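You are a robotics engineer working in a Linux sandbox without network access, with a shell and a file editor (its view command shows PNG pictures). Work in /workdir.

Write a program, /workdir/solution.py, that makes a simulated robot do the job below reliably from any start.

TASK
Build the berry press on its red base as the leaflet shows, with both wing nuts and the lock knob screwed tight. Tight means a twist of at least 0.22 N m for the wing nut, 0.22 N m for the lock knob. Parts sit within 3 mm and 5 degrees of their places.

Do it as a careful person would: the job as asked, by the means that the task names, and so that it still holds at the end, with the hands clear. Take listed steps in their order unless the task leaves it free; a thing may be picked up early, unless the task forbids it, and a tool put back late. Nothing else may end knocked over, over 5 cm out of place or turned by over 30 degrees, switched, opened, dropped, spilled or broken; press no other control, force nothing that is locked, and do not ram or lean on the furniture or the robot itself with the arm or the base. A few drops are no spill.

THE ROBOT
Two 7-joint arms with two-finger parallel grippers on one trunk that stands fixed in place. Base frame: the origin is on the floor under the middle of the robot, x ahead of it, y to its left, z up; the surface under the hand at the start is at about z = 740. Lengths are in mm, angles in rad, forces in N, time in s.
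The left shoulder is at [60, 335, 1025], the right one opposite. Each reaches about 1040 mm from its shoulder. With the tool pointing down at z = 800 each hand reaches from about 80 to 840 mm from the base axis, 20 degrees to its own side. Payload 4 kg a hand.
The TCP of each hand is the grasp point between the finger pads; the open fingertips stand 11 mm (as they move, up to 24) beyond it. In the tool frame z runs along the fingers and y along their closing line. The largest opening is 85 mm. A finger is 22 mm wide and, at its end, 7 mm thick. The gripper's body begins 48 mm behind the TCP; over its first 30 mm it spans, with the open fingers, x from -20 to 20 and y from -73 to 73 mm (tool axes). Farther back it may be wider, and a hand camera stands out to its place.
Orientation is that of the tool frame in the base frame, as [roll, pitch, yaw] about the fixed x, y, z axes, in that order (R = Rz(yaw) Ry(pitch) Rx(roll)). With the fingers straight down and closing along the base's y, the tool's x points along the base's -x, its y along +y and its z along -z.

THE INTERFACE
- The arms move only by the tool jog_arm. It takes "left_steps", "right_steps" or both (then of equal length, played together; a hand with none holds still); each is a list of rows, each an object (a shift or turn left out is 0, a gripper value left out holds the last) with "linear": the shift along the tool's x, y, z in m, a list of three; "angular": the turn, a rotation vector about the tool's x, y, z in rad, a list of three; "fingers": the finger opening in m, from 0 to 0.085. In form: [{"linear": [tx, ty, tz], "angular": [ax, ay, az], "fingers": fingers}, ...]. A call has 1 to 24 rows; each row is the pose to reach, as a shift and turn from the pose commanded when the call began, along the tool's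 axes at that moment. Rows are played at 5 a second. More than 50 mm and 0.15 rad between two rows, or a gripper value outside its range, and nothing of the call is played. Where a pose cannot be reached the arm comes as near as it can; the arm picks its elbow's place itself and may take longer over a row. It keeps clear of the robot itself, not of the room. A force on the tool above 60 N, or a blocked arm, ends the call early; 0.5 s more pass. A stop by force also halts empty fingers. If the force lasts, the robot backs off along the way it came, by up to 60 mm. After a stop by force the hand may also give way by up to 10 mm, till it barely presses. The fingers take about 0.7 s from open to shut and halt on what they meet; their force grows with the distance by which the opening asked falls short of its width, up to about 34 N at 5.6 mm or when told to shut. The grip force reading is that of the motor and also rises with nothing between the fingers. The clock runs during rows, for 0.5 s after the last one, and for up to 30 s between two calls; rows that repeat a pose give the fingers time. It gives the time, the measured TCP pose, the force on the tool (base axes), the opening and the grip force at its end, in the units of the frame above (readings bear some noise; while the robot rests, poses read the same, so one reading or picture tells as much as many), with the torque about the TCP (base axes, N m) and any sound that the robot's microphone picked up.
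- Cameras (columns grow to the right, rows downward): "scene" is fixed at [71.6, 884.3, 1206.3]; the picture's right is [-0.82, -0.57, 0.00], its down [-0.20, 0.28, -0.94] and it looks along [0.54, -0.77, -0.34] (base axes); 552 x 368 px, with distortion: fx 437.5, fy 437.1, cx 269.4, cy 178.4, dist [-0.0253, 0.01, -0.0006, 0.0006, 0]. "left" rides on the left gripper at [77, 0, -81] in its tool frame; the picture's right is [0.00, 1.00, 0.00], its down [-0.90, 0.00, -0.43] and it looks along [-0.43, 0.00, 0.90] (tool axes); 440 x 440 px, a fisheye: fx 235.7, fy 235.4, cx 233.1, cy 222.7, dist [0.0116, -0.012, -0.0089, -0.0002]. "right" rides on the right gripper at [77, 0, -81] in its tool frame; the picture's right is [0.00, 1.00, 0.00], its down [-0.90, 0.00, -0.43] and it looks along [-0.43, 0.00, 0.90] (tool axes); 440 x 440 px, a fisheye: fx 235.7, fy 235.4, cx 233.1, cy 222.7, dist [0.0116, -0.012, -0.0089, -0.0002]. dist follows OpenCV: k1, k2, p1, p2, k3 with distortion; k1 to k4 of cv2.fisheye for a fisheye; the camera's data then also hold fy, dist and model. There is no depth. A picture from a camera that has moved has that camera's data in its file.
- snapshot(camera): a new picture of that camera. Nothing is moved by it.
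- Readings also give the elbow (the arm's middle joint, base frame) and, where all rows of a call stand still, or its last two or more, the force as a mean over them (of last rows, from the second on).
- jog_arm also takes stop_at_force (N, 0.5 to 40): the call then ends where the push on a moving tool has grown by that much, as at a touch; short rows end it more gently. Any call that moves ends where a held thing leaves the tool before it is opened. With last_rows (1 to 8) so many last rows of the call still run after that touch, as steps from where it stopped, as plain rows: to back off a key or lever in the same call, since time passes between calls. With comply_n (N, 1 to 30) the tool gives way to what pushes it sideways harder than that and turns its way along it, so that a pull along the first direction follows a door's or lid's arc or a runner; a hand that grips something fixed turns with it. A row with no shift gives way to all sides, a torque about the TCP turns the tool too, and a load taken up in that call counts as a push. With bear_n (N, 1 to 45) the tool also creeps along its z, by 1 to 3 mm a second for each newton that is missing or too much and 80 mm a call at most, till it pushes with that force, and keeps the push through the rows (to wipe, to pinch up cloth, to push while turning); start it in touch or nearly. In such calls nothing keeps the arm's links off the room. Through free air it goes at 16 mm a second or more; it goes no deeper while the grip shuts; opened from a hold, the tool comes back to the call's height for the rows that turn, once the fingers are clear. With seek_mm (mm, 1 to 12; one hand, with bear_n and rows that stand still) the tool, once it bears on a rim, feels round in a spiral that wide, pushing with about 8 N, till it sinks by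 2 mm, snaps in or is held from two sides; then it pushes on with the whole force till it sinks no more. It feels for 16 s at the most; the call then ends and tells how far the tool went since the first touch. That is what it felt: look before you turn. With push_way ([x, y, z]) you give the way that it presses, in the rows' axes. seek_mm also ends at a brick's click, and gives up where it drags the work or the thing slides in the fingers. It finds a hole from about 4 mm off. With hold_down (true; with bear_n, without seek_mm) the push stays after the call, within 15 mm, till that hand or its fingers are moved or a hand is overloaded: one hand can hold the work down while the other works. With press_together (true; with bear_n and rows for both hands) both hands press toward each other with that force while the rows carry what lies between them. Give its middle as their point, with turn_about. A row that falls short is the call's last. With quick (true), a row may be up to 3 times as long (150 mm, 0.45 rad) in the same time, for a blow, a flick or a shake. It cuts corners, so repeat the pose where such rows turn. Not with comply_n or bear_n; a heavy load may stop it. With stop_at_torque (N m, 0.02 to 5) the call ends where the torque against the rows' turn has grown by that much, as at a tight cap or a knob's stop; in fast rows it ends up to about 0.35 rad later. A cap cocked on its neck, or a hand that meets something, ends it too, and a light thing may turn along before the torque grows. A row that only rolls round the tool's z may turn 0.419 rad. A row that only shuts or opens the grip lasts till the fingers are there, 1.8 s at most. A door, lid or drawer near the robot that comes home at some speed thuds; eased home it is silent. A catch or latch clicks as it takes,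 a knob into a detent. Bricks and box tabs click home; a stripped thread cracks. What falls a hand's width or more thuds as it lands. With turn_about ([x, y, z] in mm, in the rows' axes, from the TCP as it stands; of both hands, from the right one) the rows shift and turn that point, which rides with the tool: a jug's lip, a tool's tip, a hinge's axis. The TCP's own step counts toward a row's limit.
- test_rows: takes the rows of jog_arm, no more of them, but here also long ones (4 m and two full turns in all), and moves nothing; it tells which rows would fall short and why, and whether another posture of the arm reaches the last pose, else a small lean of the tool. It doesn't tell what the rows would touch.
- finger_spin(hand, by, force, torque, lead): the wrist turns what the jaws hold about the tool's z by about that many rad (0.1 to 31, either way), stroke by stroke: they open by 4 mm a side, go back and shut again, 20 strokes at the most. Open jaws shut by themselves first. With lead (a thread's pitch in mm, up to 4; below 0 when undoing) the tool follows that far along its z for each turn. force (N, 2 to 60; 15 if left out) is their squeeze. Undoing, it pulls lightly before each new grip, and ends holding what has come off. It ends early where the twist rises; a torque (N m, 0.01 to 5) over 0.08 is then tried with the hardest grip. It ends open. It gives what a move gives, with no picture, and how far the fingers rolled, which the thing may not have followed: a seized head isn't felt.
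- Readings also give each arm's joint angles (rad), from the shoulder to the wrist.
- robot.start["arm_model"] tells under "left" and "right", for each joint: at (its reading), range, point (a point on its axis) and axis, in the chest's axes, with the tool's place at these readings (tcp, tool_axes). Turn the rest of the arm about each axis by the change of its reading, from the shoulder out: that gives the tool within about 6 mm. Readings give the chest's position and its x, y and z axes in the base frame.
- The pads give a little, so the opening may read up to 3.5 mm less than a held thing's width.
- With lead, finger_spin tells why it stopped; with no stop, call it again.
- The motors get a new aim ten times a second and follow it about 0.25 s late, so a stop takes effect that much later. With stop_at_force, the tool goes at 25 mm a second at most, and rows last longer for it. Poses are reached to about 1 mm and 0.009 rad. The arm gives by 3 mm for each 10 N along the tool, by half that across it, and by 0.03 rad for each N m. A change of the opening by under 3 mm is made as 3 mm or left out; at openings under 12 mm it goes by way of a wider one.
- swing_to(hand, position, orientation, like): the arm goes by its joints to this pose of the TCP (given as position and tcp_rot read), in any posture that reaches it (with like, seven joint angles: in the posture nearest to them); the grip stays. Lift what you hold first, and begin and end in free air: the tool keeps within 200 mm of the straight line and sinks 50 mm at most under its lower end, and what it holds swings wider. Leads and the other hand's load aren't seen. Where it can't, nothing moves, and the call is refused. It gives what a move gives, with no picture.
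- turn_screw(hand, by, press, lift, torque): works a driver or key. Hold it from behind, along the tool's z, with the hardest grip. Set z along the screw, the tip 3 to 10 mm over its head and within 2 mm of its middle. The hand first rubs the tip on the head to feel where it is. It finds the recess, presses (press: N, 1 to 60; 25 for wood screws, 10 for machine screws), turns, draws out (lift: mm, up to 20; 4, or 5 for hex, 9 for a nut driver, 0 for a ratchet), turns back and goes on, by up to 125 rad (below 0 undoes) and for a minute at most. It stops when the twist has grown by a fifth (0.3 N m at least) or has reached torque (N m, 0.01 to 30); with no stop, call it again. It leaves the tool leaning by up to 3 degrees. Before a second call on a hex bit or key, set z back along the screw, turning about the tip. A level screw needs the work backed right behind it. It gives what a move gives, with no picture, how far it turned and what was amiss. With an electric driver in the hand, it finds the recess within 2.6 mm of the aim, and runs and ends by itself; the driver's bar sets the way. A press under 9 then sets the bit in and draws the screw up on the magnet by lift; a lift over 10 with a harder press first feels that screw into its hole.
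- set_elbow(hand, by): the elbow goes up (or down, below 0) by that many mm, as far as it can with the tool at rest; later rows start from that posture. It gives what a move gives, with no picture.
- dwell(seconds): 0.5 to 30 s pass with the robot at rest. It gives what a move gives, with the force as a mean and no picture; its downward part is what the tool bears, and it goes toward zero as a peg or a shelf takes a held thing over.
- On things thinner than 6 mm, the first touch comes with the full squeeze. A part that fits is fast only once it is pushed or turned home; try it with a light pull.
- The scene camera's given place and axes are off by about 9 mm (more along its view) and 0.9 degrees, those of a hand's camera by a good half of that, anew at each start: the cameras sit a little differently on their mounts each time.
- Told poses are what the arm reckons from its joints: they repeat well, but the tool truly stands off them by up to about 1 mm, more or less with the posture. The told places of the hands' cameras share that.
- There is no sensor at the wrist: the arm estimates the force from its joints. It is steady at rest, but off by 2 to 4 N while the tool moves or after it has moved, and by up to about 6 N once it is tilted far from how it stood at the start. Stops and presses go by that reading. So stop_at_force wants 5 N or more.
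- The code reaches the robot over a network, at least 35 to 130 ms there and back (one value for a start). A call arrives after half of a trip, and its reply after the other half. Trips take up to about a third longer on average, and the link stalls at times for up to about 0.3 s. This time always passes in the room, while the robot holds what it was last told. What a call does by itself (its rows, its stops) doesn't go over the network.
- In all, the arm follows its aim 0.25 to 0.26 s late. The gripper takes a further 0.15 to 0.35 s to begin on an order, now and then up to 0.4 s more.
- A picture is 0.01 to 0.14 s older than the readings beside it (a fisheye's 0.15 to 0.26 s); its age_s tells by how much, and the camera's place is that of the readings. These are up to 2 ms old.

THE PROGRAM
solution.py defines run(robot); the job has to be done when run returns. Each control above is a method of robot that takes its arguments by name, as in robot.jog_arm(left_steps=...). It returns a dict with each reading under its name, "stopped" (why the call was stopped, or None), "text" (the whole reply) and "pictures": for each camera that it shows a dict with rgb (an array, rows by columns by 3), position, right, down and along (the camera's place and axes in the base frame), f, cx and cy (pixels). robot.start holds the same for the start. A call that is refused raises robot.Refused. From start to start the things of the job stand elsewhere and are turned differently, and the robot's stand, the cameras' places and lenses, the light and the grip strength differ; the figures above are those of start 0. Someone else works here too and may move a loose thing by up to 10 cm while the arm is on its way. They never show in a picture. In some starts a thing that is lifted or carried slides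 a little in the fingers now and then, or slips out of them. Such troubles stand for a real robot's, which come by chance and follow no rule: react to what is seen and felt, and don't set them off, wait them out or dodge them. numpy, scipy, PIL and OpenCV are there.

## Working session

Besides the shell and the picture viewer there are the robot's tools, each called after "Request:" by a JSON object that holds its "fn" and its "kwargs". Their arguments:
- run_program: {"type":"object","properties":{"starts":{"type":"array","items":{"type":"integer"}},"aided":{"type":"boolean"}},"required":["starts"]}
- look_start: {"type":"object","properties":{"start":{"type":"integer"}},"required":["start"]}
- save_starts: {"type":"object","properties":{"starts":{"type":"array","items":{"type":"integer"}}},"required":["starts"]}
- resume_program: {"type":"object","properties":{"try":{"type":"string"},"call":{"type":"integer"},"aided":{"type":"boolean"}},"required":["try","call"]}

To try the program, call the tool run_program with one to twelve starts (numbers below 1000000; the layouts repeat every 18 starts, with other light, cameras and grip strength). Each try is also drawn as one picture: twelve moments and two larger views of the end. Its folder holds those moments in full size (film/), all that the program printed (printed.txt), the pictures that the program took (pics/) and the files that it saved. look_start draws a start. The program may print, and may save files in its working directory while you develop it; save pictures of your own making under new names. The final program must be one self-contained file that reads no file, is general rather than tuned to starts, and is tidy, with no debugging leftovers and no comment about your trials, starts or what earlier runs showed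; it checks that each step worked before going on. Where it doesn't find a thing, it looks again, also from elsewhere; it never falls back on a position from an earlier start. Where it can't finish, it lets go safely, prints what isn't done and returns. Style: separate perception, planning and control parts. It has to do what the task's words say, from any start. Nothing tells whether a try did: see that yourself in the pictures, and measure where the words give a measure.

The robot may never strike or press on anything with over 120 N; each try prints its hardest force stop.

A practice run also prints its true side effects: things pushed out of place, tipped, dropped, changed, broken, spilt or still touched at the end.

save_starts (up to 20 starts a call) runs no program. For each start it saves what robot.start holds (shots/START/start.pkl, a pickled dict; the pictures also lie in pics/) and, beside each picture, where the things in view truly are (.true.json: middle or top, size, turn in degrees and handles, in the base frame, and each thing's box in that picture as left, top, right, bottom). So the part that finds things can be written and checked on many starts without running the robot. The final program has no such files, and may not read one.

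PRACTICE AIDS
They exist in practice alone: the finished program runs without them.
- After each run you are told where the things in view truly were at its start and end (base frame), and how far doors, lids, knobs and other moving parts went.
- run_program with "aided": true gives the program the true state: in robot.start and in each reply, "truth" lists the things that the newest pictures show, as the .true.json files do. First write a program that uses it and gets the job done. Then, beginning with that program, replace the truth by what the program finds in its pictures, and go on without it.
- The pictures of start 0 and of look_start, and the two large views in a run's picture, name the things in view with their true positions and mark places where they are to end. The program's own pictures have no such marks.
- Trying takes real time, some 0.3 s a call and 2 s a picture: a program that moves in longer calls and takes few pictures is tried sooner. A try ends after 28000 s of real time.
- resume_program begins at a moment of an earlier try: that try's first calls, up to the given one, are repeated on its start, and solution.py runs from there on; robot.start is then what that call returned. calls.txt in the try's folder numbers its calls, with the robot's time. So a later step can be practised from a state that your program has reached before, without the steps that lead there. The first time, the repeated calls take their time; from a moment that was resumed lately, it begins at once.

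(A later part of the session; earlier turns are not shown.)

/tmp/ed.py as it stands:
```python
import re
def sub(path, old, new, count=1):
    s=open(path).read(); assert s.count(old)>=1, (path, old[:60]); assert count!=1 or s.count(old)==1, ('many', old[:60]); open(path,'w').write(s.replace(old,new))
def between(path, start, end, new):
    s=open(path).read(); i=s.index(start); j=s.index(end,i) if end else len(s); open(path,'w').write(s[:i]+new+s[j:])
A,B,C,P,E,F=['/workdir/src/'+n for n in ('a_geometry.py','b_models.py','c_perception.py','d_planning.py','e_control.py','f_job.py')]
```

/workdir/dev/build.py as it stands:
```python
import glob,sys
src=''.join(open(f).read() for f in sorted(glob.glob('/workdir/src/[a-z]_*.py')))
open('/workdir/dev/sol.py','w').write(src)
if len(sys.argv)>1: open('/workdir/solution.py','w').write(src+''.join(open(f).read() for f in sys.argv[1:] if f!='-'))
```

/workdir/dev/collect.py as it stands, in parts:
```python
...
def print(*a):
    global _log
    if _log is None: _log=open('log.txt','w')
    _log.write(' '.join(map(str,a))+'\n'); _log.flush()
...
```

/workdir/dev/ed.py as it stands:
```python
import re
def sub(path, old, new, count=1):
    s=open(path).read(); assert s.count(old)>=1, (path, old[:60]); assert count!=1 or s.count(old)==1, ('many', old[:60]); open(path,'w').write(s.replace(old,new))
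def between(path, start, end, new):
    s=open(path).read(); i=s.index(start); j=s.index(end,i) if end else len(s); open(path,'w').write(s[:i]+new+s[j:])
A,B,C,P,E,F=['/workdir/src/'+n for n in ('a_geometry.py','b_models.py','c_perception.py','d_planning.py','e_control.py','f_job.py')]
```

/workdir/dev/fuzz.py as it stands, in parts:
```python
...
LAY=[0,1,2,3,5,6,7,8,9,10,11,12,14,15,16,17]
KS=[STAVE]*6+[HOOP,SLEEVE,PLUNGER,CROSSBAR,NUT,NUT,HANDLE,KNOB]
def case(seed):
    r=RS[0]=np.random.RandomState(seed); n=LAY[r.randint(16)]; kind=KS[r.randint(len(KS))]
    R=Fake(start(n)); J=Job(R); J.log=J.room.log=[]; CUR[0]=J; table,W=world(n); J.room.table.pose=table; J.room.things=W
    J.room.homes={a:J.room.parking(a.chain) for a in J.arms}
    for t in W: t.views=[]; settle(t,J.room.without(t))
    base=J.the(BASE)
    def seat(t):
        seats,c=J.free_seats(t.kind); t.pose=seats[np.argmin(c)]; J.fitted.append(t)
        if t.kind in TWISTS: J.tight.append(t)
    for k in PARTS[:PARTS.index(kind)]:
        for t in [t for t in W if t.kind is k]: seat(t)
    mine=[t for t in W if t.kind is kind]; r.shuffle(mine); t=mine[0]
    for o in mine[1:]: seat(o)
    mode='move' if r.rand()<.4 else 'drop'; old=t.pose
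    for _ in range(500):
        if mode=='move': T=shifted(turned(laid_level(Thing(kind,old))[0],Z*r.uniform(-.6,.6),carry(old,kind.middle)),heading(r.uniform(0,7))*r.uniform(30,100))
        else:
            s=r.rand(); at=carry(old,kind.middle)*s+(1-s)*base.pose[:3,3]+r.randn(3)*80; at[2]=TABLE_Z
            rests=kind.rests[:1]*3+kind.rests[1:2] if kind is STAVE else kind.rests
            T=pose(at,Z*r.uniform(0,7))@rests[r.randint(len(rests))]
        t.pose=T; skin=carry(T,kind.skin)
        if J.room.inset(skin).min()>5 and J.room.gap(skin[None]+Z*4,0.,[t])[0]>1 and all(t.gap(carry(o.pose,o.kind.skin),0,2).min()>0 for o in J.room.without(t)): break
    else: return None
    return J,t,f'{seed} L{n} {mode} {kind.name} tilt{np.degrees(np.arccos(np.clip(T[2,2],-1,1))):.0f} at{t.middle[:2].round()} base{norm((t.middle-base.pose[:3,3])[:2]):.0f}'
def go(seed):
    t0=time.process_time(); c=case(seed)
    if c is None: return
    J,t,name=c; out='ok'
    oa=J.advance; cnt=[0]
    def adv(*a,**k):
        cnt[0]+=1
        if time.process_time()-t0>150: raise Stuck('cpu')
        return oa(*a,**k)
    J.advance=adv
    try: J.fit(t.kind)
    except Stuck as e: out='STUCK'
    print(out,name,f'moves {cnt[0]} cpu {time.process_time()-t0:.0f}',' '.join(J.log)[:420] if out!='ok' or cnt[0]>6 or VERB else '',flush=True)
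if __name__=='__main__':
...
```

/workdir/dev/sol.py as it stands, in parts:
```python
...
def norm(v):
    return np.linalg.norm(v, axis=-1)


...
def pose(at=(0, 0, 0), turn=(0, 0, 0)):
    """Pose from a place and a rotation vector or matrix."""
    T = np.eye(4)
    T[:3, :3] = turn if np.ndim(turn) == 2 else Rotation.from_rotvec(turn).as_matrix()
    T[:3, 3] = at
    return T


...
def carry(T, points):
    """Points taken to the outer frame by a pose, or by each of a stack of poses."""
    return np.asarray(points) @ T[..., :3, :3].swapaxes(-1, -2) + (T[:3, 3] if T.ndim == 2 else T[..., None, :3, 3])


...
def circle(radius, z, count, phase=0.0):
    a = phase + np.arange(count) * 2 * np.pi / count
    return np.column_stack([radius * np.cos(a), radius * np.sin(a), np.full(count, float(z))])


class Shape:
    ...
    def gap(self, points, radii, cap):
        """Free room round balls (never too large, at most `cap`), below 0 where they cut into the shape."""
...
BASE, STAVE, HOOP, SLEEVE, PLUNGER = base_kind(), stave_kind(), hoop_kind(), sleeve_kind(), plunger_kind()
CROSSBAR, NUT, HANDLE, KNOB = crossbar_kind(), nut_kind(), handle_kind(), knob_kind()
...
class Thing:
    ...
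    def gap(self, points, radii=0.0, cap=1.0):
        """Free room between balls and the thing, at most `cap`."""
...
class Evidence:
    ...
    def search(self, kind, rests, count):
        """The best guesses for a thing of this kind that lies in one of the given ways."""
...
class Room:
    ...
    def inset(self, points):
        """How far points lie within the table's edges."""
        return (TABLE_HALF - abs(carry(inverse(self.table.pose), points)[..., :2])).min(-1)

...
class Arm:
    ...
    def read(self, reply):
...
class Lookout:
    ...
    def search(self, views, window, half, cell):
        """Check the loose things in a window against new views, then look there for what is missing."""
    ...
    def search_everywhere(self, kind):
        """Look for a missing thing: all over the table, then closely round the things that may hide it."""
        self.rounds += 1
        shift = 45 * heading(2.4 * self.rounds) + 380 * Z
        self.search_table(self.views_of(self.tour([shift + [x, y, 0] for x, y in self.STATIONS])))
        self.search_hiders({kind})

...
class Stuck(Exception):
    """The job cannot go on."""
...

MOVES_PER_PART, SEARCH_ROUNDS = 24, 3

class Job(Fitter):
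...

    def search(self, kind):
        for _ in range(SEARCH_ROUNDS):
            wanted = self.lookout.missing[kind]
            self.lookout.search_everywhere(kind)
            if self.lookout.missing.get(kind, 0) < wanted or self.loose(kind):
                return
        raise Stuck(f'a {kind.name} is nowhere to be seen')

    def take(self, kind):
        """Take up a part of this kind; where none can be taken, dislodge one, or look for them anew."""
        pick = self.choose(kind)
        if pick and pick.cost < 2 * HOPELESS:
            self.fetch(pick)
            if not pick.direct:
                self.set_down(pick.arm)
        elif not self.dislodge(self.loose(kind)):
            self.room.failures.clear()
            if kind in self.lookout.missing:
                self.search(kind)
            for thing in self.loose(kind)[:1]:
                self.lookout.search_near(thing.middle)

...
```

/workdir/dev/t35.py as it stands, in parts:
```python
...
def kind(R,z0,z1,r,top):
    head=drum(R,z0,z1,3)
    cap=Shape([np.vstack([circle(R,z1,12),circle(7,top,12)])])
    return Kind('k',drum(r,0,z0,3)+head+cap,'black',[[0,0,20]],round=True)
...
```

```bash
cd /workdir/dev; python3 - <<'E'
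from ed import *
between(F,"    def search(self, kind):\n        for _ in range(SEARCH_ROUNDS)","    def take(self, kind):","""    def search(self, kind):
        if self.lookout.rounds == SEARCH_ROUNDS:
            raise Stuck(f'a {kind.name} is nowhere to be seen')
        self.lookout.search_everywhere(kind)

""")
sub(F,"MOVES_PER_PART, SEARCH_ROUNDS = 24, 3","MOVES_PER_PART, SEARCH_ROUNDS = 24, 6")
sub('/workdir/dev/fuzz.py',"else kind.rests\n","else kind.rests[:4] if kind is NUT else kind.rests\n")
sub('/workdir/dev/fuzz.py',"if J.room.inset(skin).min()>5","legs=carry(base.pose,circle(92,8,4,np.pi/4))\n        if t.gap(legs,0,20).min()>11 and norm((legs-t.middle)[:,:2]).min()>(80 if kind is HOOP else 0) and norm((t.middle-base.pose[:3,3])[:2])>60 and J.room.inset(skin).min()>5")
sub('/workdir/dev/fuzz.py',"mode='move' if r.rand()<.4","mode='move' if r.rand()<.25")
sub('/workdir/dev/fuzz.py',"KS=[STAVE]*6+[HOOP,SLEEVE,PLUNGER,CROSSBAR,NUT,NUT,HANDLE,KNOB]","KS=[STAVE]*3+[HOOP,SLEEVE,PLUNGER,PLUNGER,CROSSBAR,CROSSBAR,NUT,NUT,HANDLE,KNOB,KNOB]")
sub('/workdir/dev/fuzz.py',">150: raise",">70: raise")
sub('/workdir/dev/fuzz.py',"if out!='ok' or cnt[0]>6","if out!='ok' or cnt[0]>8")
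E
python3 build.py; export OMP_NUM_THREADS=1 OPENBLAS_NUM_THREADS=1
timeout 570 python3 fuzz.py 1000:1600:2 > /tmp/a 2>&1 & timeout 570 python3 fuzz.py 1001:1600:2 > /tmp/b 2>&1; wait; cat /tmp/a /tmp/b | wc -l; cat /tmp/a /tmp/b | grep -v "^ok.*cpu [0-9]* $" | cut -c1-330
```

```text
220
STUCK 1032 L9 drop wing nut tilt90 at[601.  95.] base76 moves 24 cpu 72 
STUCK 1048 L1 drop wing nut tilt90 at[677. -22.] base61 moves 24 cpu 56 
STUCK 1078 L8 drop stave tilt90 at[785.  45.] base113 moves 13 cpu 76 SHOVEtave[785.  45.][ 0. 28.]t34 SHOVEtave[779.  58.][-20.  20.]t34
ok 1184 L16 move stave tilt90 at[404. 987.] base532 moves 9 cpu 9 stave:l60/w36/c3.3 OPEN !no_free_route OPEN !no_free_route OPEN !no_free_route OPEN !no_free_route OPEN !no_free_route>30T@0 stave:l0/w12/c-0.7>0
STUCK 1003 L15 drop lock knob tilt180 at[692.  45.] base72 moves 15 cpu 70 
STUCK 1195 L2 drop wing nut tilt0 at[603. 112.] base94 moves 20 cpu 72 
```

```bash
cd /workdir; sed -n 1,32p src/a_geometry.py; sed -n 100,135p src/a_geometry.py; sed -n 1,60p src/c_perception.py; python3 -m pyflakes --version; python3 -m pylint --version | head -1; cat src/*.py | awk 'length>150' | cut -c1-200; cat src/*.py | grep -n "#" | grep -v "====" | cut -c1-160; cat src/*.py | grep -n -i "print(\|open(\|pickle\|truth\|import " | cut -c1-140
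```

```text
import collections
import copy
import functools
import itertools

import cv2
import numpy as np
from scipy import ndimage
from scipy.spatial import ConvexHull
from scipy.spatial.transform import Rotation, Slerp

# ======================================================================================
# Geometry: poses are 4x4 matrices in mm, shapes are unions of convex solids
# ======================================================================================

X, Y, Z = np.eye(3)


def unit(v):
    v = np.asarray(v, float)
    return v / (np.linalg.norm(v, axis=-1, keepdims=True) + 1e-12)


def norm(v):
    return np.linalg.norm(v, axis=-1)


def heading(angle):
    return np.array([np.cos(angle), np.sin(angle), 0.0])


def pose(at=(0, 0, 0), turn=(0, 0, 0)):
    a = phase + np.arange(count) * 2 * np.pi / count
    return np.column_stack([radius * np.cos(a), radius * np.sin(a), np.full(count, float(z))])


class Shape:
    """Convex solids (corner lists) with the lines that show in a picture.

    marks: rows of point, tangent.  rounds: rows of point, axis, radius, for the outline of a
    rod.  balls: rows of middle, radius.
    """

    def __init__(self, solids=(), marks=(), rounds=(), balls=()):
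        self.solids = [np.asarray(s, float) for s in solids]
        self.marks = np.reshape(marks, (-1, 6))
        self.rounds = np.reshape(rounds, (-1, 7))
        self.balls = np.reshape(balls, (-1, 4))
        self._planes = None
        self._skin = None

    def __add__(self, other):
        return Shape(self.solids + other.solids, np.vstack([self.marks, other.marks]),
                     np.vstack([self.rounds, other.rounds]), np.vstack([self.balls, other.balls]))

    def moved(self, T):
        R, m, r, b = T[:3, :3], self.marks, self.rounds, self.balls
        return Shape([carry(T, s) for s in self.solids],
                     np.hstack([carry(T, m[:, :3]), m[:, 3:] @ R.T]),
                     np.hstack([carry(T, r[:, :3]), r[:, 3:6] @ R.T, r[:, 6:]]),
                     np.hstack([carry(T, b[:, :3]), b[:, 3:]]))

    def repeated(self, count):
        """Copies spread evenly round the z axis."""
        return sum((self.moved(pose(turn=Z * 2 * np.pi * k / count)) for k in range(count)), Shape())

    def plain(self):
        return Shape(self.solids)


# ======================================================================================
# Perception: cameras, edge fits of the models, and the search for things on the table
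# ======================================================================================

CAMERA = pose([77, 0, -81], np.array([[0, -0.90266, -0.43035], [1, 0, 0], [0, -0.43035, 0.90266]]))
TABLE_COLOUR = np.array([180.0, 150.0, 110.0])
TO_CHANNELS = np.array([[1, 1, 1], [3, -3, 0], [0, 3, -3]], np.float32).T / 3
# Outline of the open gripper as its own camera sees it: ends of straight pieces, tool frame.
GRIPPER_OUTLINE = np.reshape([
    8.98, -48.67, 9.74, 8.61, -44.75, 9.78, 3.08, -43.3, 12.18, -9.84, -43.47, 12.43,
    -13.01, -43.48, 6.42, -12.99, -43.43, -23.51, 9.33, -44.89, 3.1, 9.29, -44.91, -0.3,
    5.07, -57.07, -3.06, 5.46, -56.9, -22.69, 5.55, -66.94, -32.54, 5.6, -62.05, -30.77,
    10.42, -74.77, -42.83, 10.76, -72.39, -58.59, 10.6, -71.14, -34.5, 10.65, -69.44, -34.16,
    15.65, -39.83, -55.76, 15.79, -31.72, -65.22, -13.4, -62.26, -44.49, -13.51, -59.91, -63.26,
    6.24, -22.41, -53.11, 6.42, -20.51, -51.61, 6.26, -19.08, -50.66, 6.1, -16.32, -49.43,
    8.55, -13.67, -48.18, 8.63, -7.7, -48.24, 8.64, -4.81, -49.1, 8.74, -0.34, -50.33], (-1, 2, 3))
OUTLINE_BIAS = pose([0.85, 0, 0], Y * -0.0015)


def told_pose(picture):
    u, _, vt = np.linalg.svd(np.column_stack([picture['right'], picture['down'], picture['along']]))
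    return pose(picture['position'], u @ vt)


def tint_of(name, channels):
    """How well (0..1) colours, given as brightness, red - green and green - blue, suit a tint."""
    light = channels[..., 0]
    red, yellow = channels[..., 1] / (light + 12), channels[..., 2] / (light + 12)
    if name == 'red':
        return ramp(red - 1.5 * yellow, 0.0, 0.3)
    if name == 'oak':
        return ramp(red, 0.08, 0.16) * ramp(yellow - 0.4 * red, 0, 0.05) * ramp(yellow - red, 0.3, 0.2)
    if name == 'brass':
        return ramp(yellow, 0.42, 0.6)
    if name == 'black':
        return ramp(light, 115, 80) * ramp(np.maximum(red, yellow), 0.2, 0.1)
    return ramp(light, 60, 90) * ramp(np.maximum(red, yellow), 0.21, 0.13)


class View:
    """A picture with its camera's pose and the grippers that may stand in the way."""

    def __init__(self, picture, camera, grippers=()):
        self.camera, self.eye, self.grippers = camera, camera[:3, 3], grippers
        self.focal = np.array([picture['f'], picture['fy']])
        self.centre = np.array([picture['cx'], picture['cy']])
        self.dist, self.fisheye = np.array(picture['dist'], float), picture['model'] == 'fisheye'
        self.rgb = picture['rgb']
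        self.gain, self.margin = np.ones(3), 0.0

    def wary(self, margin):
        """The same view, but blind close beside things in front, whose outlines are easily taken for those behind."""
        view = copy.copy(self)
        view.margin = margin
        return view

    @property
    def channels(self):
13:# Geometry: poses are 4x4 matrices in mm, shapes are unions of convex solids
244:# Models: the parts of the press, the things around it and the gripper (mm)
252:NUT_ROLL = 0.36  # how far a nut on its side rolls till a wing meets the table
441:# Perception: cameras, edge fits of the models, and the search for things on the table
447:# Outline of the open gripper as its own camera sees it: ends of straight pieces, tool frame.
1092:# Planning: arm postures, grasps, free room, and routes
1870:# Control: the arms, their travel through the room, and looking around
2130:# Control: taking parts up, putting them in, and screwing them tight
2211:        if thing.kind is NUT and abs(thing.pose[2, 0]) > 0.2:  # one of its wings lies on the table
2480:# The job
1:import collections
2:import copy
3:import functools
4:import itertools
6:import cv2
7:import numpy as np
8:from scipy import ndimage
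9:from scipy.spatial import ConvexHull
10:from scipy.spatial.transform import Rotation, Slerp
1814:    def way_to_the_open(self, arm, width):
2007:        path = self.room.way_to_the_open(arm, width) if route is None else None
2615:        print(f'Stopped: {reason}. Not done:', ', '.join(f'{job.wanting(kind)} x {kind.name}' for kind in PARTS if job.wanting(kind)))
python3.13: No module named pyflakes
python3.13: No module named pylint
```

```bash
cd /workdir/dev; export OMP_NUM_THREADS=1 OPENBLAS_NUM_THREADS=1; (python3 dry.py 10 3 15 > /tmp/a 2>&1 & python3 dry.py 14 16 12 > /tmp/b 2>&1; wait); cat /tmp/a /tmp/b | cut -c1-620; cat > unused.py <<'E'
import ast,re,collections
s=open('/workdir/dev/sol.py').read(); t=ast.parse(s)
words=collections.Counter(re.findall(r'[A-Za-z_]\w*',s))
names=[n.name for n in ast.walk(t) if isinstance(n,(ast.FunctionDef,ast.ClassDef))]
names+=[x.id for n in t.body if isinstance(n,ast.Assign) for x in ast.walk(n.targets[0]) if isinstance(x,ast.Name)]
names+=[a.asname or a.name for n in t.body if isinstance(n,(ast.Import,ast.ImportFrom)) for a in n.names]
names+=[n.attr for n in ast.walk(t) if isinstance(n,ast.Attribute) and isinstance(n.ctx,ast.Store)]
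print('once:',sorted({n for n in names if words[n]<2}))
for f in ast.walk(t):
    if isinstance(f,ast.FunctionDef):
        st={n.id for n in ast.walk(f) if isinstance(n,ast.Name) and isinstance(n.ctx,ast.Store)}|{a.arg for a in f.args.args}
        ld={n.id for n in ast.walk(f) if isinstance(n,ast.Name) and isinstance(n.ctx,ast.Load)}
        if st-ld-{'_','self'}: print(f.name,st-ld-{'_','self'})
E
python3 unused.py
```

```text
10 shots 9 survey 35s total 656s cpu 60 swings 14 short 0 stave:r30/w36/c-0.1>60 stave:r40/w12/c0.5>40 stave:r20/w36/c2.0>70 stave:r52/w36/c3.1>38 stave:r38/w36/c3.5>52 stave:r10/w36/c4.1>80T stave:r0/w12/c-4.2>0 stave:r33/w36/c4.9>60T stave:r0/w12/c-4.2>0 SHOVEtave[ 907. -381.][  0. 108.]t49 stave:r30/w36/c3.5>60T stave:r10/w36/c-3.8>10 hoop:r0/w19/c0.2>0 leeve:r0/w5/c-0.2>0 unger:r0/w31/c-0.8>0 ssbar:r10/w26/c4.3>80 g nut:r0/w44/c3.5>90 TWr0 g nut:r0/w44/c3.6>90 TWr0 andle:r0/w23/c-1.1>0  knob:r12/w29/c0.0>12 TWr0
3 shots 10 survey 37s total 762s cpu 106 swings 28 short 0 stave:r30/w36/c5.1>60T stave:r10/w36/c0.8/moves5:40>10T SHOVEtave[659. 135.][-28.   0.]t20 stave:l0/w36/c-2.3>0 stave:l55/w36/c0.1>38 stave:r30/w36/c1.3>60 stave:l30/w36/c1.4/moves2:40>60 stave:l20/w36/c3.0>70 stave:l38/w36/c3.9>52 stave:l30/w36/c3.4>60T stave:l10/w12/c0.0>10 stave:r20/w36/c4.0>70T stave:l20/w36/c2.6>20 hoop:l0/w19/c0.2>0 leeve:r24/w5/c3.3>24 unger:r12/w31/c-0.7>12 ssbar:r12/w10/c-0.7>12 g nut:r0/w44/c3.0>90 TWr0 g nut:r0/w44/c3.5>90 TWl3 andle:r12/w23/c0.9>12  knob:l24/w29/c1.2>24 TWr9
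15 shots 9 survey 35s total 662s cpu 46 swings 19 short 0 stave:l20/w12/c-1.3>20 stave:l10/w36/c1.9/moves2:20>80 stave:l20/w36/c2.7>70 stave:l38/w36/c2.2>52 stave:l30/w36/c3.0>60 stave:l38/w36/c3.2>52 stave:l38/w36/c4.6>52T stave:l20/w12/c0.4>20 hoop:l0/w19/c0.2>0 leeve:r24/w5/c4.0>24 unger:r12/w31/c-0.6>12 ssbar:r14/w10/c-0.4>12 g nut:r0/w44/c3.4>90 TWl0 g nut:l16/w44/c9.8>16T g nut:l0/w44/c3.5>90 TWr3 andle:r0/w23/c5.5>0T andle:r24/w23/c1.3>24  knob:l12/w29/c0.9>12 TWl9
14 shots 10 survey 38s total 740s cpu 49 swings 20 short 0 g nut:r16/w44/c12.1>16T stave:r20/w36/c-0.7>70 stave:r30/w36/c0.5>60 stave:l0/w36/c1.6>90 stave:l20/w36/c2.6>70 stave:l30/w36/c3.0>60 stave:l38/w36/c3.9>52T stave:l20/w12/c0.0>20 stave:l30/w36/c3.6>60T stave:l20/w12/c0.5>20 stave:r38/w36/c8.2>52T stave:l30/w36/c2.8>30 hoop:l12/w19/c0.6>12 leeve:r0/w5/c-0.1>0 unger:r12/w31/c-0.5>12 ssbar:l10/w26/c4.8>80 g nut:r0/w44/c4.1>90 TWr0 g nut:r0/w44/c3.5>90 TWl6 andle:r12/w23/c2.1>12  knob:l24/w29/c1.2>24 TWr9
16 shots 9 survey 31s total 741s cpu 77 swings 10 short 0 stave:l30/w36/c0.3>60 stave:l52/w36/c2.3>38 stave:l20/w36/c2.5>70 stave:l38/w36/c3.1>52 stave:l30/w36/c3.3>60T stave:l0/w12/c-0.9>0 stave:l20/w36/c3.8>70T stave:l10/w36/c-0.6>10 stave:l30/w36/c3.6>60T stave:l0/w12/c-0.7>0 stave:l30/w36/c3.4>60T stave:l0/w12/c-0.7>0 hoop:l0/w19/c0.2>0 leeve:l0/w5/c0.2>0 unger:l36/w31/c1.5>36 ssbar:l9/w10/c0.2>36 g nut:l16/w44/c12.7>16T g nut:l0/w44/c3.6>90 TWl0 SHOVE nut[865. 129.][-128.    0.]t34 g nut:l8/w44/c11.5>8T g nut:l0/w44/c3.6>90 TWl0 andle:l0/w23/c-0.1>0  knob:l12/w29/c0.0>12 TWl0
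12 shots 10 survey 38s total 737s cpu 63 swings 28 short 0 stave:l0/w36/c1.0/moves8:31>0T stave:l20/w36/c-0.0>70 stave:l33/w36/c1.8>52 stave:l30/w36/c2.7>60 stave:l20/w36/c4.1>70 stave:l10/w36/c4.7>90T stave:l20/w36/c-0.4>20 stave:l38/w36/c3.3>52 stave:l54/w36/c5.2>38T stave:l20/w12/c-0.0>20 SHOVEtave[850. 501.][-128.    0.]t34 stave:l30/w36/c3.4>60T stave:l30/w12/c1.2>30 hoop:l0/w19/c0.2>0 leeve:l12/w5/c-0.0>12 unger:l24/w31/c-0.8>24 ssbar:l24/w10/c0.9>24 g nut:l0/w44/c3.5>90 TWl21 g nut:r0/w44/c4.3>90 TWl0 andle:l12/w23/c0.2>12  knob:l24/w29/c0.6>24 TWl15
once: ['__add__', '__bool__', '__getitem__', '__len__', '_skin', 'force']
```

```bash
cd /workdir && ls && wc -l src/* && cat src/a_geometry.py | head -120
```

```text
dev
pics
runs
shots
solution.py
src
start0
view
   240 src/a_geometry.py
   197 src/b_models.py
   651 src/c_perception.py
   778 src/d_planning.py
   260 src/e_control.py
   490 src/f_job.py
  2616 total
import collections
import copy
import functools
import itertools

import cv2
import numpy as np
from scipy import ndimage
from scipy.spatial import ConvexHull
from scipy.spatial.transform import Rotation, Slerp

# ======================================================================================
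# Geometry: poses are 4x4 matrices in mm, shapes are unions of convex solids
# ======================================================================================

X, Y, Z = np.eye(3)


def unit(v):
    v = np.asarray(v, float)
    return v / (np.linalg.norm(v, axis=-1, keepdims=True) + 1e-12)


def norm(v):
    return np.linalg.norm(v, axis=-1)


def heading(angle):
    return np.array([np.cos(angle), np.sin(angle), 0.0])


def pose(at=(0, 0, 0), turn=(0, 0, 0)):
    """Pose from a place and a rotation vector or matrix."""
    T = np.eye(4)
    T[:3, :3] = turn if np.ndim(turn) == 2 else Rotation.from_rotvec(turn).as_matrix()
    T[:3, 3] = at
    return T


def aimed(at, z, x):
    """Pose with the given z axis and its x axis as near to `x` as can be."""
    z = unit(z)
    x = unit(x - z * np.dot(x, z))
    return pose(at, np.column_stack([x, np.cross(z, x), z]))


def inverse(T):
    return pose(-T[:3, 3] @ T[:3, :3], T[:3, :3].T)


def carry(T, points):
    """Points taken to the outer frame by a pose, or by each of a stack of poses."""
    return np.asarray(points) @ T[..., :3, :3].swapaxes(-1, -2) + (T[:3, 3] if T.ndim == 2 else T[..., None, :3, 3])


def shifted(T, by):
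    T = T.copy()
    T[..., :3, 3] += by
    return T


def backed(T, by):
    """A tool pose drawn back along its fingers."""
    return shifted(T, -by * T[..., :3, 2])


def turned(T, turn, about):
    """T turned by a rotation vector about a point, both in the outer frame."""
    R = Rotation.from_rotvec(turn).as_matrix()
    return pose(about + R @ (T[:3, 3] - about), R @ T[:3, :3])


def turn_between(A, B):
    """Rotation vector, in the outer frame, that takes A's axes to B's."""
    return Rotation.from_matrix(B[:3, :3] @ A[:3, :3].T).as_rotvec()


def blend(A, B, share):
    return shifted(turned(A, share * turn_between(A, B), A[:3, 3]), share * (B[:3, 3] - A[:3, 3]))


def stepped(poses, step, turn):
    """Poses along a path after its first one, evenly spread at most `step` mm and `turn` rad apart."""
    poses = np.array(poses)
    places, turns = poses[:, :3, 3], Rotation.from_matrix(poses[:, :3, :3])
    legs = np.maximum(norm(np.diff(places, axis=0)) / step, (turns[1:] * turns[:-1].inv()).magnitude() / turn)
    spent = np.r_[0, np.cumsum(legs + 1e-6)]
    at = np.linspace(0, spent[-1], int(spent[-1]) + 2)[1:]
    path = np.tile(np.eye(4), (len(at), 1, 1))
    path[:, :3, :3] = Slerp(spent, turns)(at).as_matrix()
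    path[:, :3, 3] = np.column_stack([np.interp(at, spent, axis) for axis in places.T])
    return path


def ramp(value, zero, one):
    return np.clip((value - zero) / (one - zero), 0, 1)


def circle(radius, z, count, phase=0.0):
    a = phase + np.arange(count) * 2 * np.pi / count
    return np.column_stack([radius * np.cos(a), radius * np.sin(a), np.full(count, float(z))])


class Shape:
    """Convex solids (corner lists) with the lines that show in a picture.

    marks: rows of point, tangent.  rounds: rows of point, axis, radius, for the outline of a
    rod.  balls: rows of middle, radius.
    """

    def __init__(self, solids=(), marks=(), rounds=(), balls=()):
        self.solids = [np.asarray(s, float) for s in solids]
        self.marks = np.reshape(marks, (-1, 6))
        self.rounds = np.reshape(rounds, (-1, 7))
        self.balls = np.reshape(balls, (-1, 4))
        self._planes = None
        self._skin = None

    def __add__(self, other):
        return Shape(self.solids + other.solids, np.vstack([self.marks, other.marks]),
```

```bash
cd /workdir && cat dev/build.py && cat dev/wrap.py && grep -n "\.force\b\|_skin" src/*
```

```text
import glob,sys
src=''.join(open(f).read() for f in sorted(glob.glob('/workdir/src/[a-z]_*.py')))
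open('/workdir/dev/sol.py','w').write(src)
if len(sys.argv)>1: open('/workdir/solution.py','w').write(src+''.join(open(f).read() for f in sys.argv[1:] if f!='-'))


# ---------------- dev wrapper (never in the final program) ----------------
import os, pickle, time, traceback, warnings, glob
warnings.simplefilter('ignore')
np.set_printoptions(suppress=True, precision=1, linewidth=250)
START = int(os.getcwd().split('start')[1].split('_')[0]) if 'start' in os.getcwd() else -1
KINDS = {k.name: k for k in [*STOCK, LEAFLET, TABLE]}
NAMES = {'base':'base','stave':'stave','hoop':'hoop','sleeve':'sleeve','plunger':'plunger','crossbar':'crossbar','nut':'wing nut','handle':'handle','knob':'lock knob','rack':'rack','rest':'rest'}
class D: n = 0; t = 0; truth = []; job = None; looks = []; depth = 0; resume = None; all_truth = {}; t0 = time.process_time()
def log(*a):
    with open('log.txt', 'a') as f: print(f'[{D.n} {D.t:.0f}s]', *a, file=f)
def tilt(T): return round(np.degrees(np.arccos(np.clip(-T[2, 2], -1, 1))))
def vs(thing):
    c = [t for t in D.truth if NAMES.get(t['name'].split()[-1]) == thing.kind.name]
    if not c: return 'no truth'
    t = min(c, key=lambda t: norm(t['centre'] - thing.middle))
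    yaw = np.degrees(np.arctan2(thing.pose[1, 0], thing.pose[0, 0]))
    return f"est-true {thing.middle - t['centre']} tilt {np.degrees(np.arccos(np.clip(thing.pose[2,2],-1,1))):.0f}/{t['tilt']} yaw {yaw:.0f}/{t['yaw']:.0f}"
class Proxy:
    def __init__(s, robot): s.r = robot; s.Refused = robot.Refused; s.start = robot.start
    def __getattr__(s, name):
        def call(**kw):
            reply = getattr(s.r, name)(**kw)
            D.n += 1; D.t = reply.get('time_s', D.t); D.reply = reply
            if reply.get('truth'): D.truth = reply['truth']
            side = kw.get('hand') or ('left' if 'left_steps' in kw else 'right' if 'right_steps' in kw else None)
            with open('calls.log', 'a') as f:
                opts = {k: (np.round(v, 2).tolist() if not isinstance(v, (str, bool)) else v) for k, v in kw.items() if 'steps' not in k and k not in ('like', 'orientation')}
                more = ''
                if side:
                    g = lambda k: np.array(reply[f'{side}_{k}'])
                    more = f"{side[0]} {len(kw.get(side + '_steps', []))} p{g('position')} F{g('contact_force')} M{g('moment').tolist()} w{g('gripper_width')}/{g('grasp_force')} q7 {g('joint angles')[6]}"
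                print(D.n, f'{D.t:.1f}', name, opts or '', more, (reply.get('stopped') or '')[:110], file=f)
            return reply
        return call
def things_state(things): return [(t.kind.name, t.pose.copy(), t.support, t.colour, t.shown) for t in things]
def save_state(job, name):
    st = dict(call=D.n, start={k: v for k, v in job.arms[0].robot.start.items() if k != 'truth'}, table=job.room.table.pose, things=things_state(job.room.things),
              fitted=[job.room.things.index(t) for t in job.fitted if t in job.room.things], tight=[job.room.things.index(t) for t in job.tight], views=[t.views[:3] if t not in job.fitted else [] for t in job.room.things],
              arms=[(a.mount, a.gain, a.parked, None, a.load and (a.load.kind.name, a.load.held, a.load.width, a.load.opening)) for a in job.arms])
    st['views'] = [[v.__dict__ for v in vs_] for vs_ in st['views']]
    pickle.dump(st, open(f'state_{D.n}.pkl', 'wb')); log('STATE', name, f'cpu {time.process_time() - D.t0:.0f}')
def load_state(robot, st):
    now = robot.start; robot.start = st['start']; job = Job(robot); D.n = st['call']
    job.room.table.pose = st['table']
    for (n, T, su, co, sh), views in zip(st['things'], st['views']):
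        t = Thing(KINDS[n], T); t.support, t.colour, t.shown = su, co, sh; job.room.things.append(t)
        for d in views: v = View.__new__(View); v.__dict__.update(d); v.margin = 0.; t.views.append(v)
    job.fitted.extend(job.room.things[k] for k in st['fitted']); job.tight.extend(job.room.things[k] for k in st['tight'])
    for a, (m, g, p, aim, load) in zip(job.arms, st['arms']):
        a.mount, a.gain, a.parked = m, g, p
        a.load = load and Load(KINDS[load[0]], *load[1:], np.eye(4)); a.rest()
    return job
def after(cls, name, say):
    old = getattr(cls, name)
    def new(*a, **k):
        r = old(*a, **k); m = say(r, *a, **k)
        if m: log(m)
        return r
    setattr(cls, name, new)
def before(cls, name, say):
    old = getattr(cls, name)
    def new(*a, **k):
        m = say(*a, **k)
        if m: log(m)
        return old(*a, **k)
    setattr(cls, name, new)
def keep_look(view, arm):
    arm.rest()
    d = {k: v for k, v in view.__dict__.items()}
    d['rgb'] = cv2.imencode('.png', view.rgb)[1]
    pickle.dump(dict(call=D.n, view=d, side=arm.side, tool=arm.pose, things=things_state(D.job.room.things), truth=D.truth,
                     load=arm.load and (arm.load.kind.name, arm.load.held, arm.load.width)), open('looks.pkl', 'ab'))
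after(Arm, 'look', keep_look)
before(Mishap, '__init__', lambda s, m: 'MISHAP ' + m)
before(Job, 'fetch', lambda s, p: f'FETCH {p.thing.kind.name} at {p.thing.middle} {p.arm.side} tilt {tilt(p.tool)} w {p.width} cost {p.cost:.1f} direct {getattr(p, "direct", None)} moves {len(p.moves)} {(p.moves[-1] @ p.tool - p.tool)[:3, 3]}')
after(Job, 'confirm', lambda r, s, arm, t: f' confirm moved {norm(carry(r, t.middle) - t.middle):.1f} turn {np.degrees(norm(turn_between(np.eye(4), r))):.1f} {vs(t)}')
_fih = fit_in_hand
def fit_in_hand(kind, T, tool, *a, **k):
    t = _fih(kind, T, tool, *a, **k)
    log(f' in hand support {t.support:.2f} shown {t.shown:.2f} moved {(t.middle - carry(T, kind.middle)) @ tool[:3, :3]} turn {np.degrees(turn_between(T, t.pose)) @ tool[:3, :3]} {vs(t)}'); return t
_fst = fit_standing
def fit_standing(kind, T, *a):
    t = _fst(kind, T, *a); log(f' press support {t.support:.2f} shown {t.shown:.2f} moved {t.middle - carry(T, kind.middle)} {vs(t)}'); return t
_fot = fit_on_thread
def fit_on_thread(kind, T, *a):
    t = _fot(kind, T, *a); log(f' on thread score {t.score:.2f} shown {t.shown:.2f} moved {t.middle - carry(T, kind.middle)} {vs(t)}'); return t
_wr = Job.wrench
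def _wrench(arm, o):
    n = D.n; r = _wr(arm, o); log(f' WRENCH {r} calls {D.n - n} {vs([t for t in D.job.fitted if t.kind is NUT][-1])}'); return r
Job.wrench = staticmethod(_wrench)
before(Job, 'find_on_thread', lambda s, arm, t, top, doubt: f' turns {s.turns[t]:.1f}' + ' DOUBT' * int(doubt))
def _cap(s, *a, **k):
    if D.t > 3600: raise Stuck('dev time cap')
before(Job, 'advance', _cap)
before(Room, 'way_to_the_open', lambda s, arm, w: f'TO THE OPEN {arm.side} {arm.posture}')
after(Room, 'hemmed_in', lambda r, s, t, b: r and f'HEMMED {t.kind.name} {t.middle}')
before(Job, 'release', lambda s, arm, *a: f' release at {arm.carried.middle} tool tilt {tilt(arm.pose)} F {arm.force}')
before(Job, 'set_down', lambda s, arm, *a: 'SET DOWN')
before(Lookout, 'search_near', lambda s, spot, *a: f'SEARCH NEAR {spot}')
before(Lookout, 'search_everywhere', lambda s, kind: f'SEARCH EVERYWHERE {kind.name}')
after(Lookout, 'search', lambda r, s, *a: f' missing { {k.name: n for k, n in s.missing.items()} }')
_fos = fit_on_seat
def fit_on_seat(kind, T, views, others):
    t = _fos(kind, T, views, others); log(f' on seat support {t.support:.2f} shown {t.shown:.2f} views {len(views)} misfit {misfit(kind, t.pose, T):.2f} moved {t.middle - carry(T, kind.middle)} {vs(t)}'); return t
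before(Job, 'shove', lambda s, p: f'SHOVE {p.thing.kind.name} at {p.thing.middle} {p.arm.side} tilt {tilt(p.tool)} slide {p.moves[-1][:3, 3]} to {carry(p.end, p.thing.kind.middle)}')
after(Room, 'best_twist', lambda p, *a: f'TWIST {p and (p.arm.side, tilt(p.tool), p.posture)}')
after(Arm, 'seek', lambda r, s, radius: f' SEEK {radius} {(s.stopped or "")[30:60]}')
after(Job, 'fit', lambda r, s, kind: save_state(s, kind.name))
after(Lookout, 'first_survey', lambda r, s: save_state(D.job, 'survey'))
def plan(job): job.build()
def summary():
    L = open('log.txt').read().splitlines()
    print(' | '.join((l.split('] ', 1)[1].replace('MISHAP ', '').replace('the ', '').strip()[:34] if 'left the tool' not in l else 'SLIP') for l in L if 'MISHAP' in l or ' turns' in l or 'DROP' in l)[:500], f'| {D.t:.0f}s')
def run(robot):
    cv2.setNumThreads(1)
    robot = Proxy(robot)
    try:
        if D.resume:
            job = D.job = load_state(robot, pickle.load(open(D.resume, 'rb')))
            Lookout.first_survey = lambda s: None
        else:
            job = D.job = Job(robot)
        plan(job)
        job.withdraw()
    except Stuck as e:
        log('STUCK', e); print('STUCK', e); job.withdraw()
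    except Exception:
        log(traceback.format_exc()); print('CRASH', traceback.format_exc()[-300:])
    log(f'END cpu {time.process_time() - D.t0:.0f}'); summary()
src/a_geometry.py:117:        self._skin = None
src/e_control.py:38:        self.force, self.moment = reading('contact_force'), reading('moment')
```

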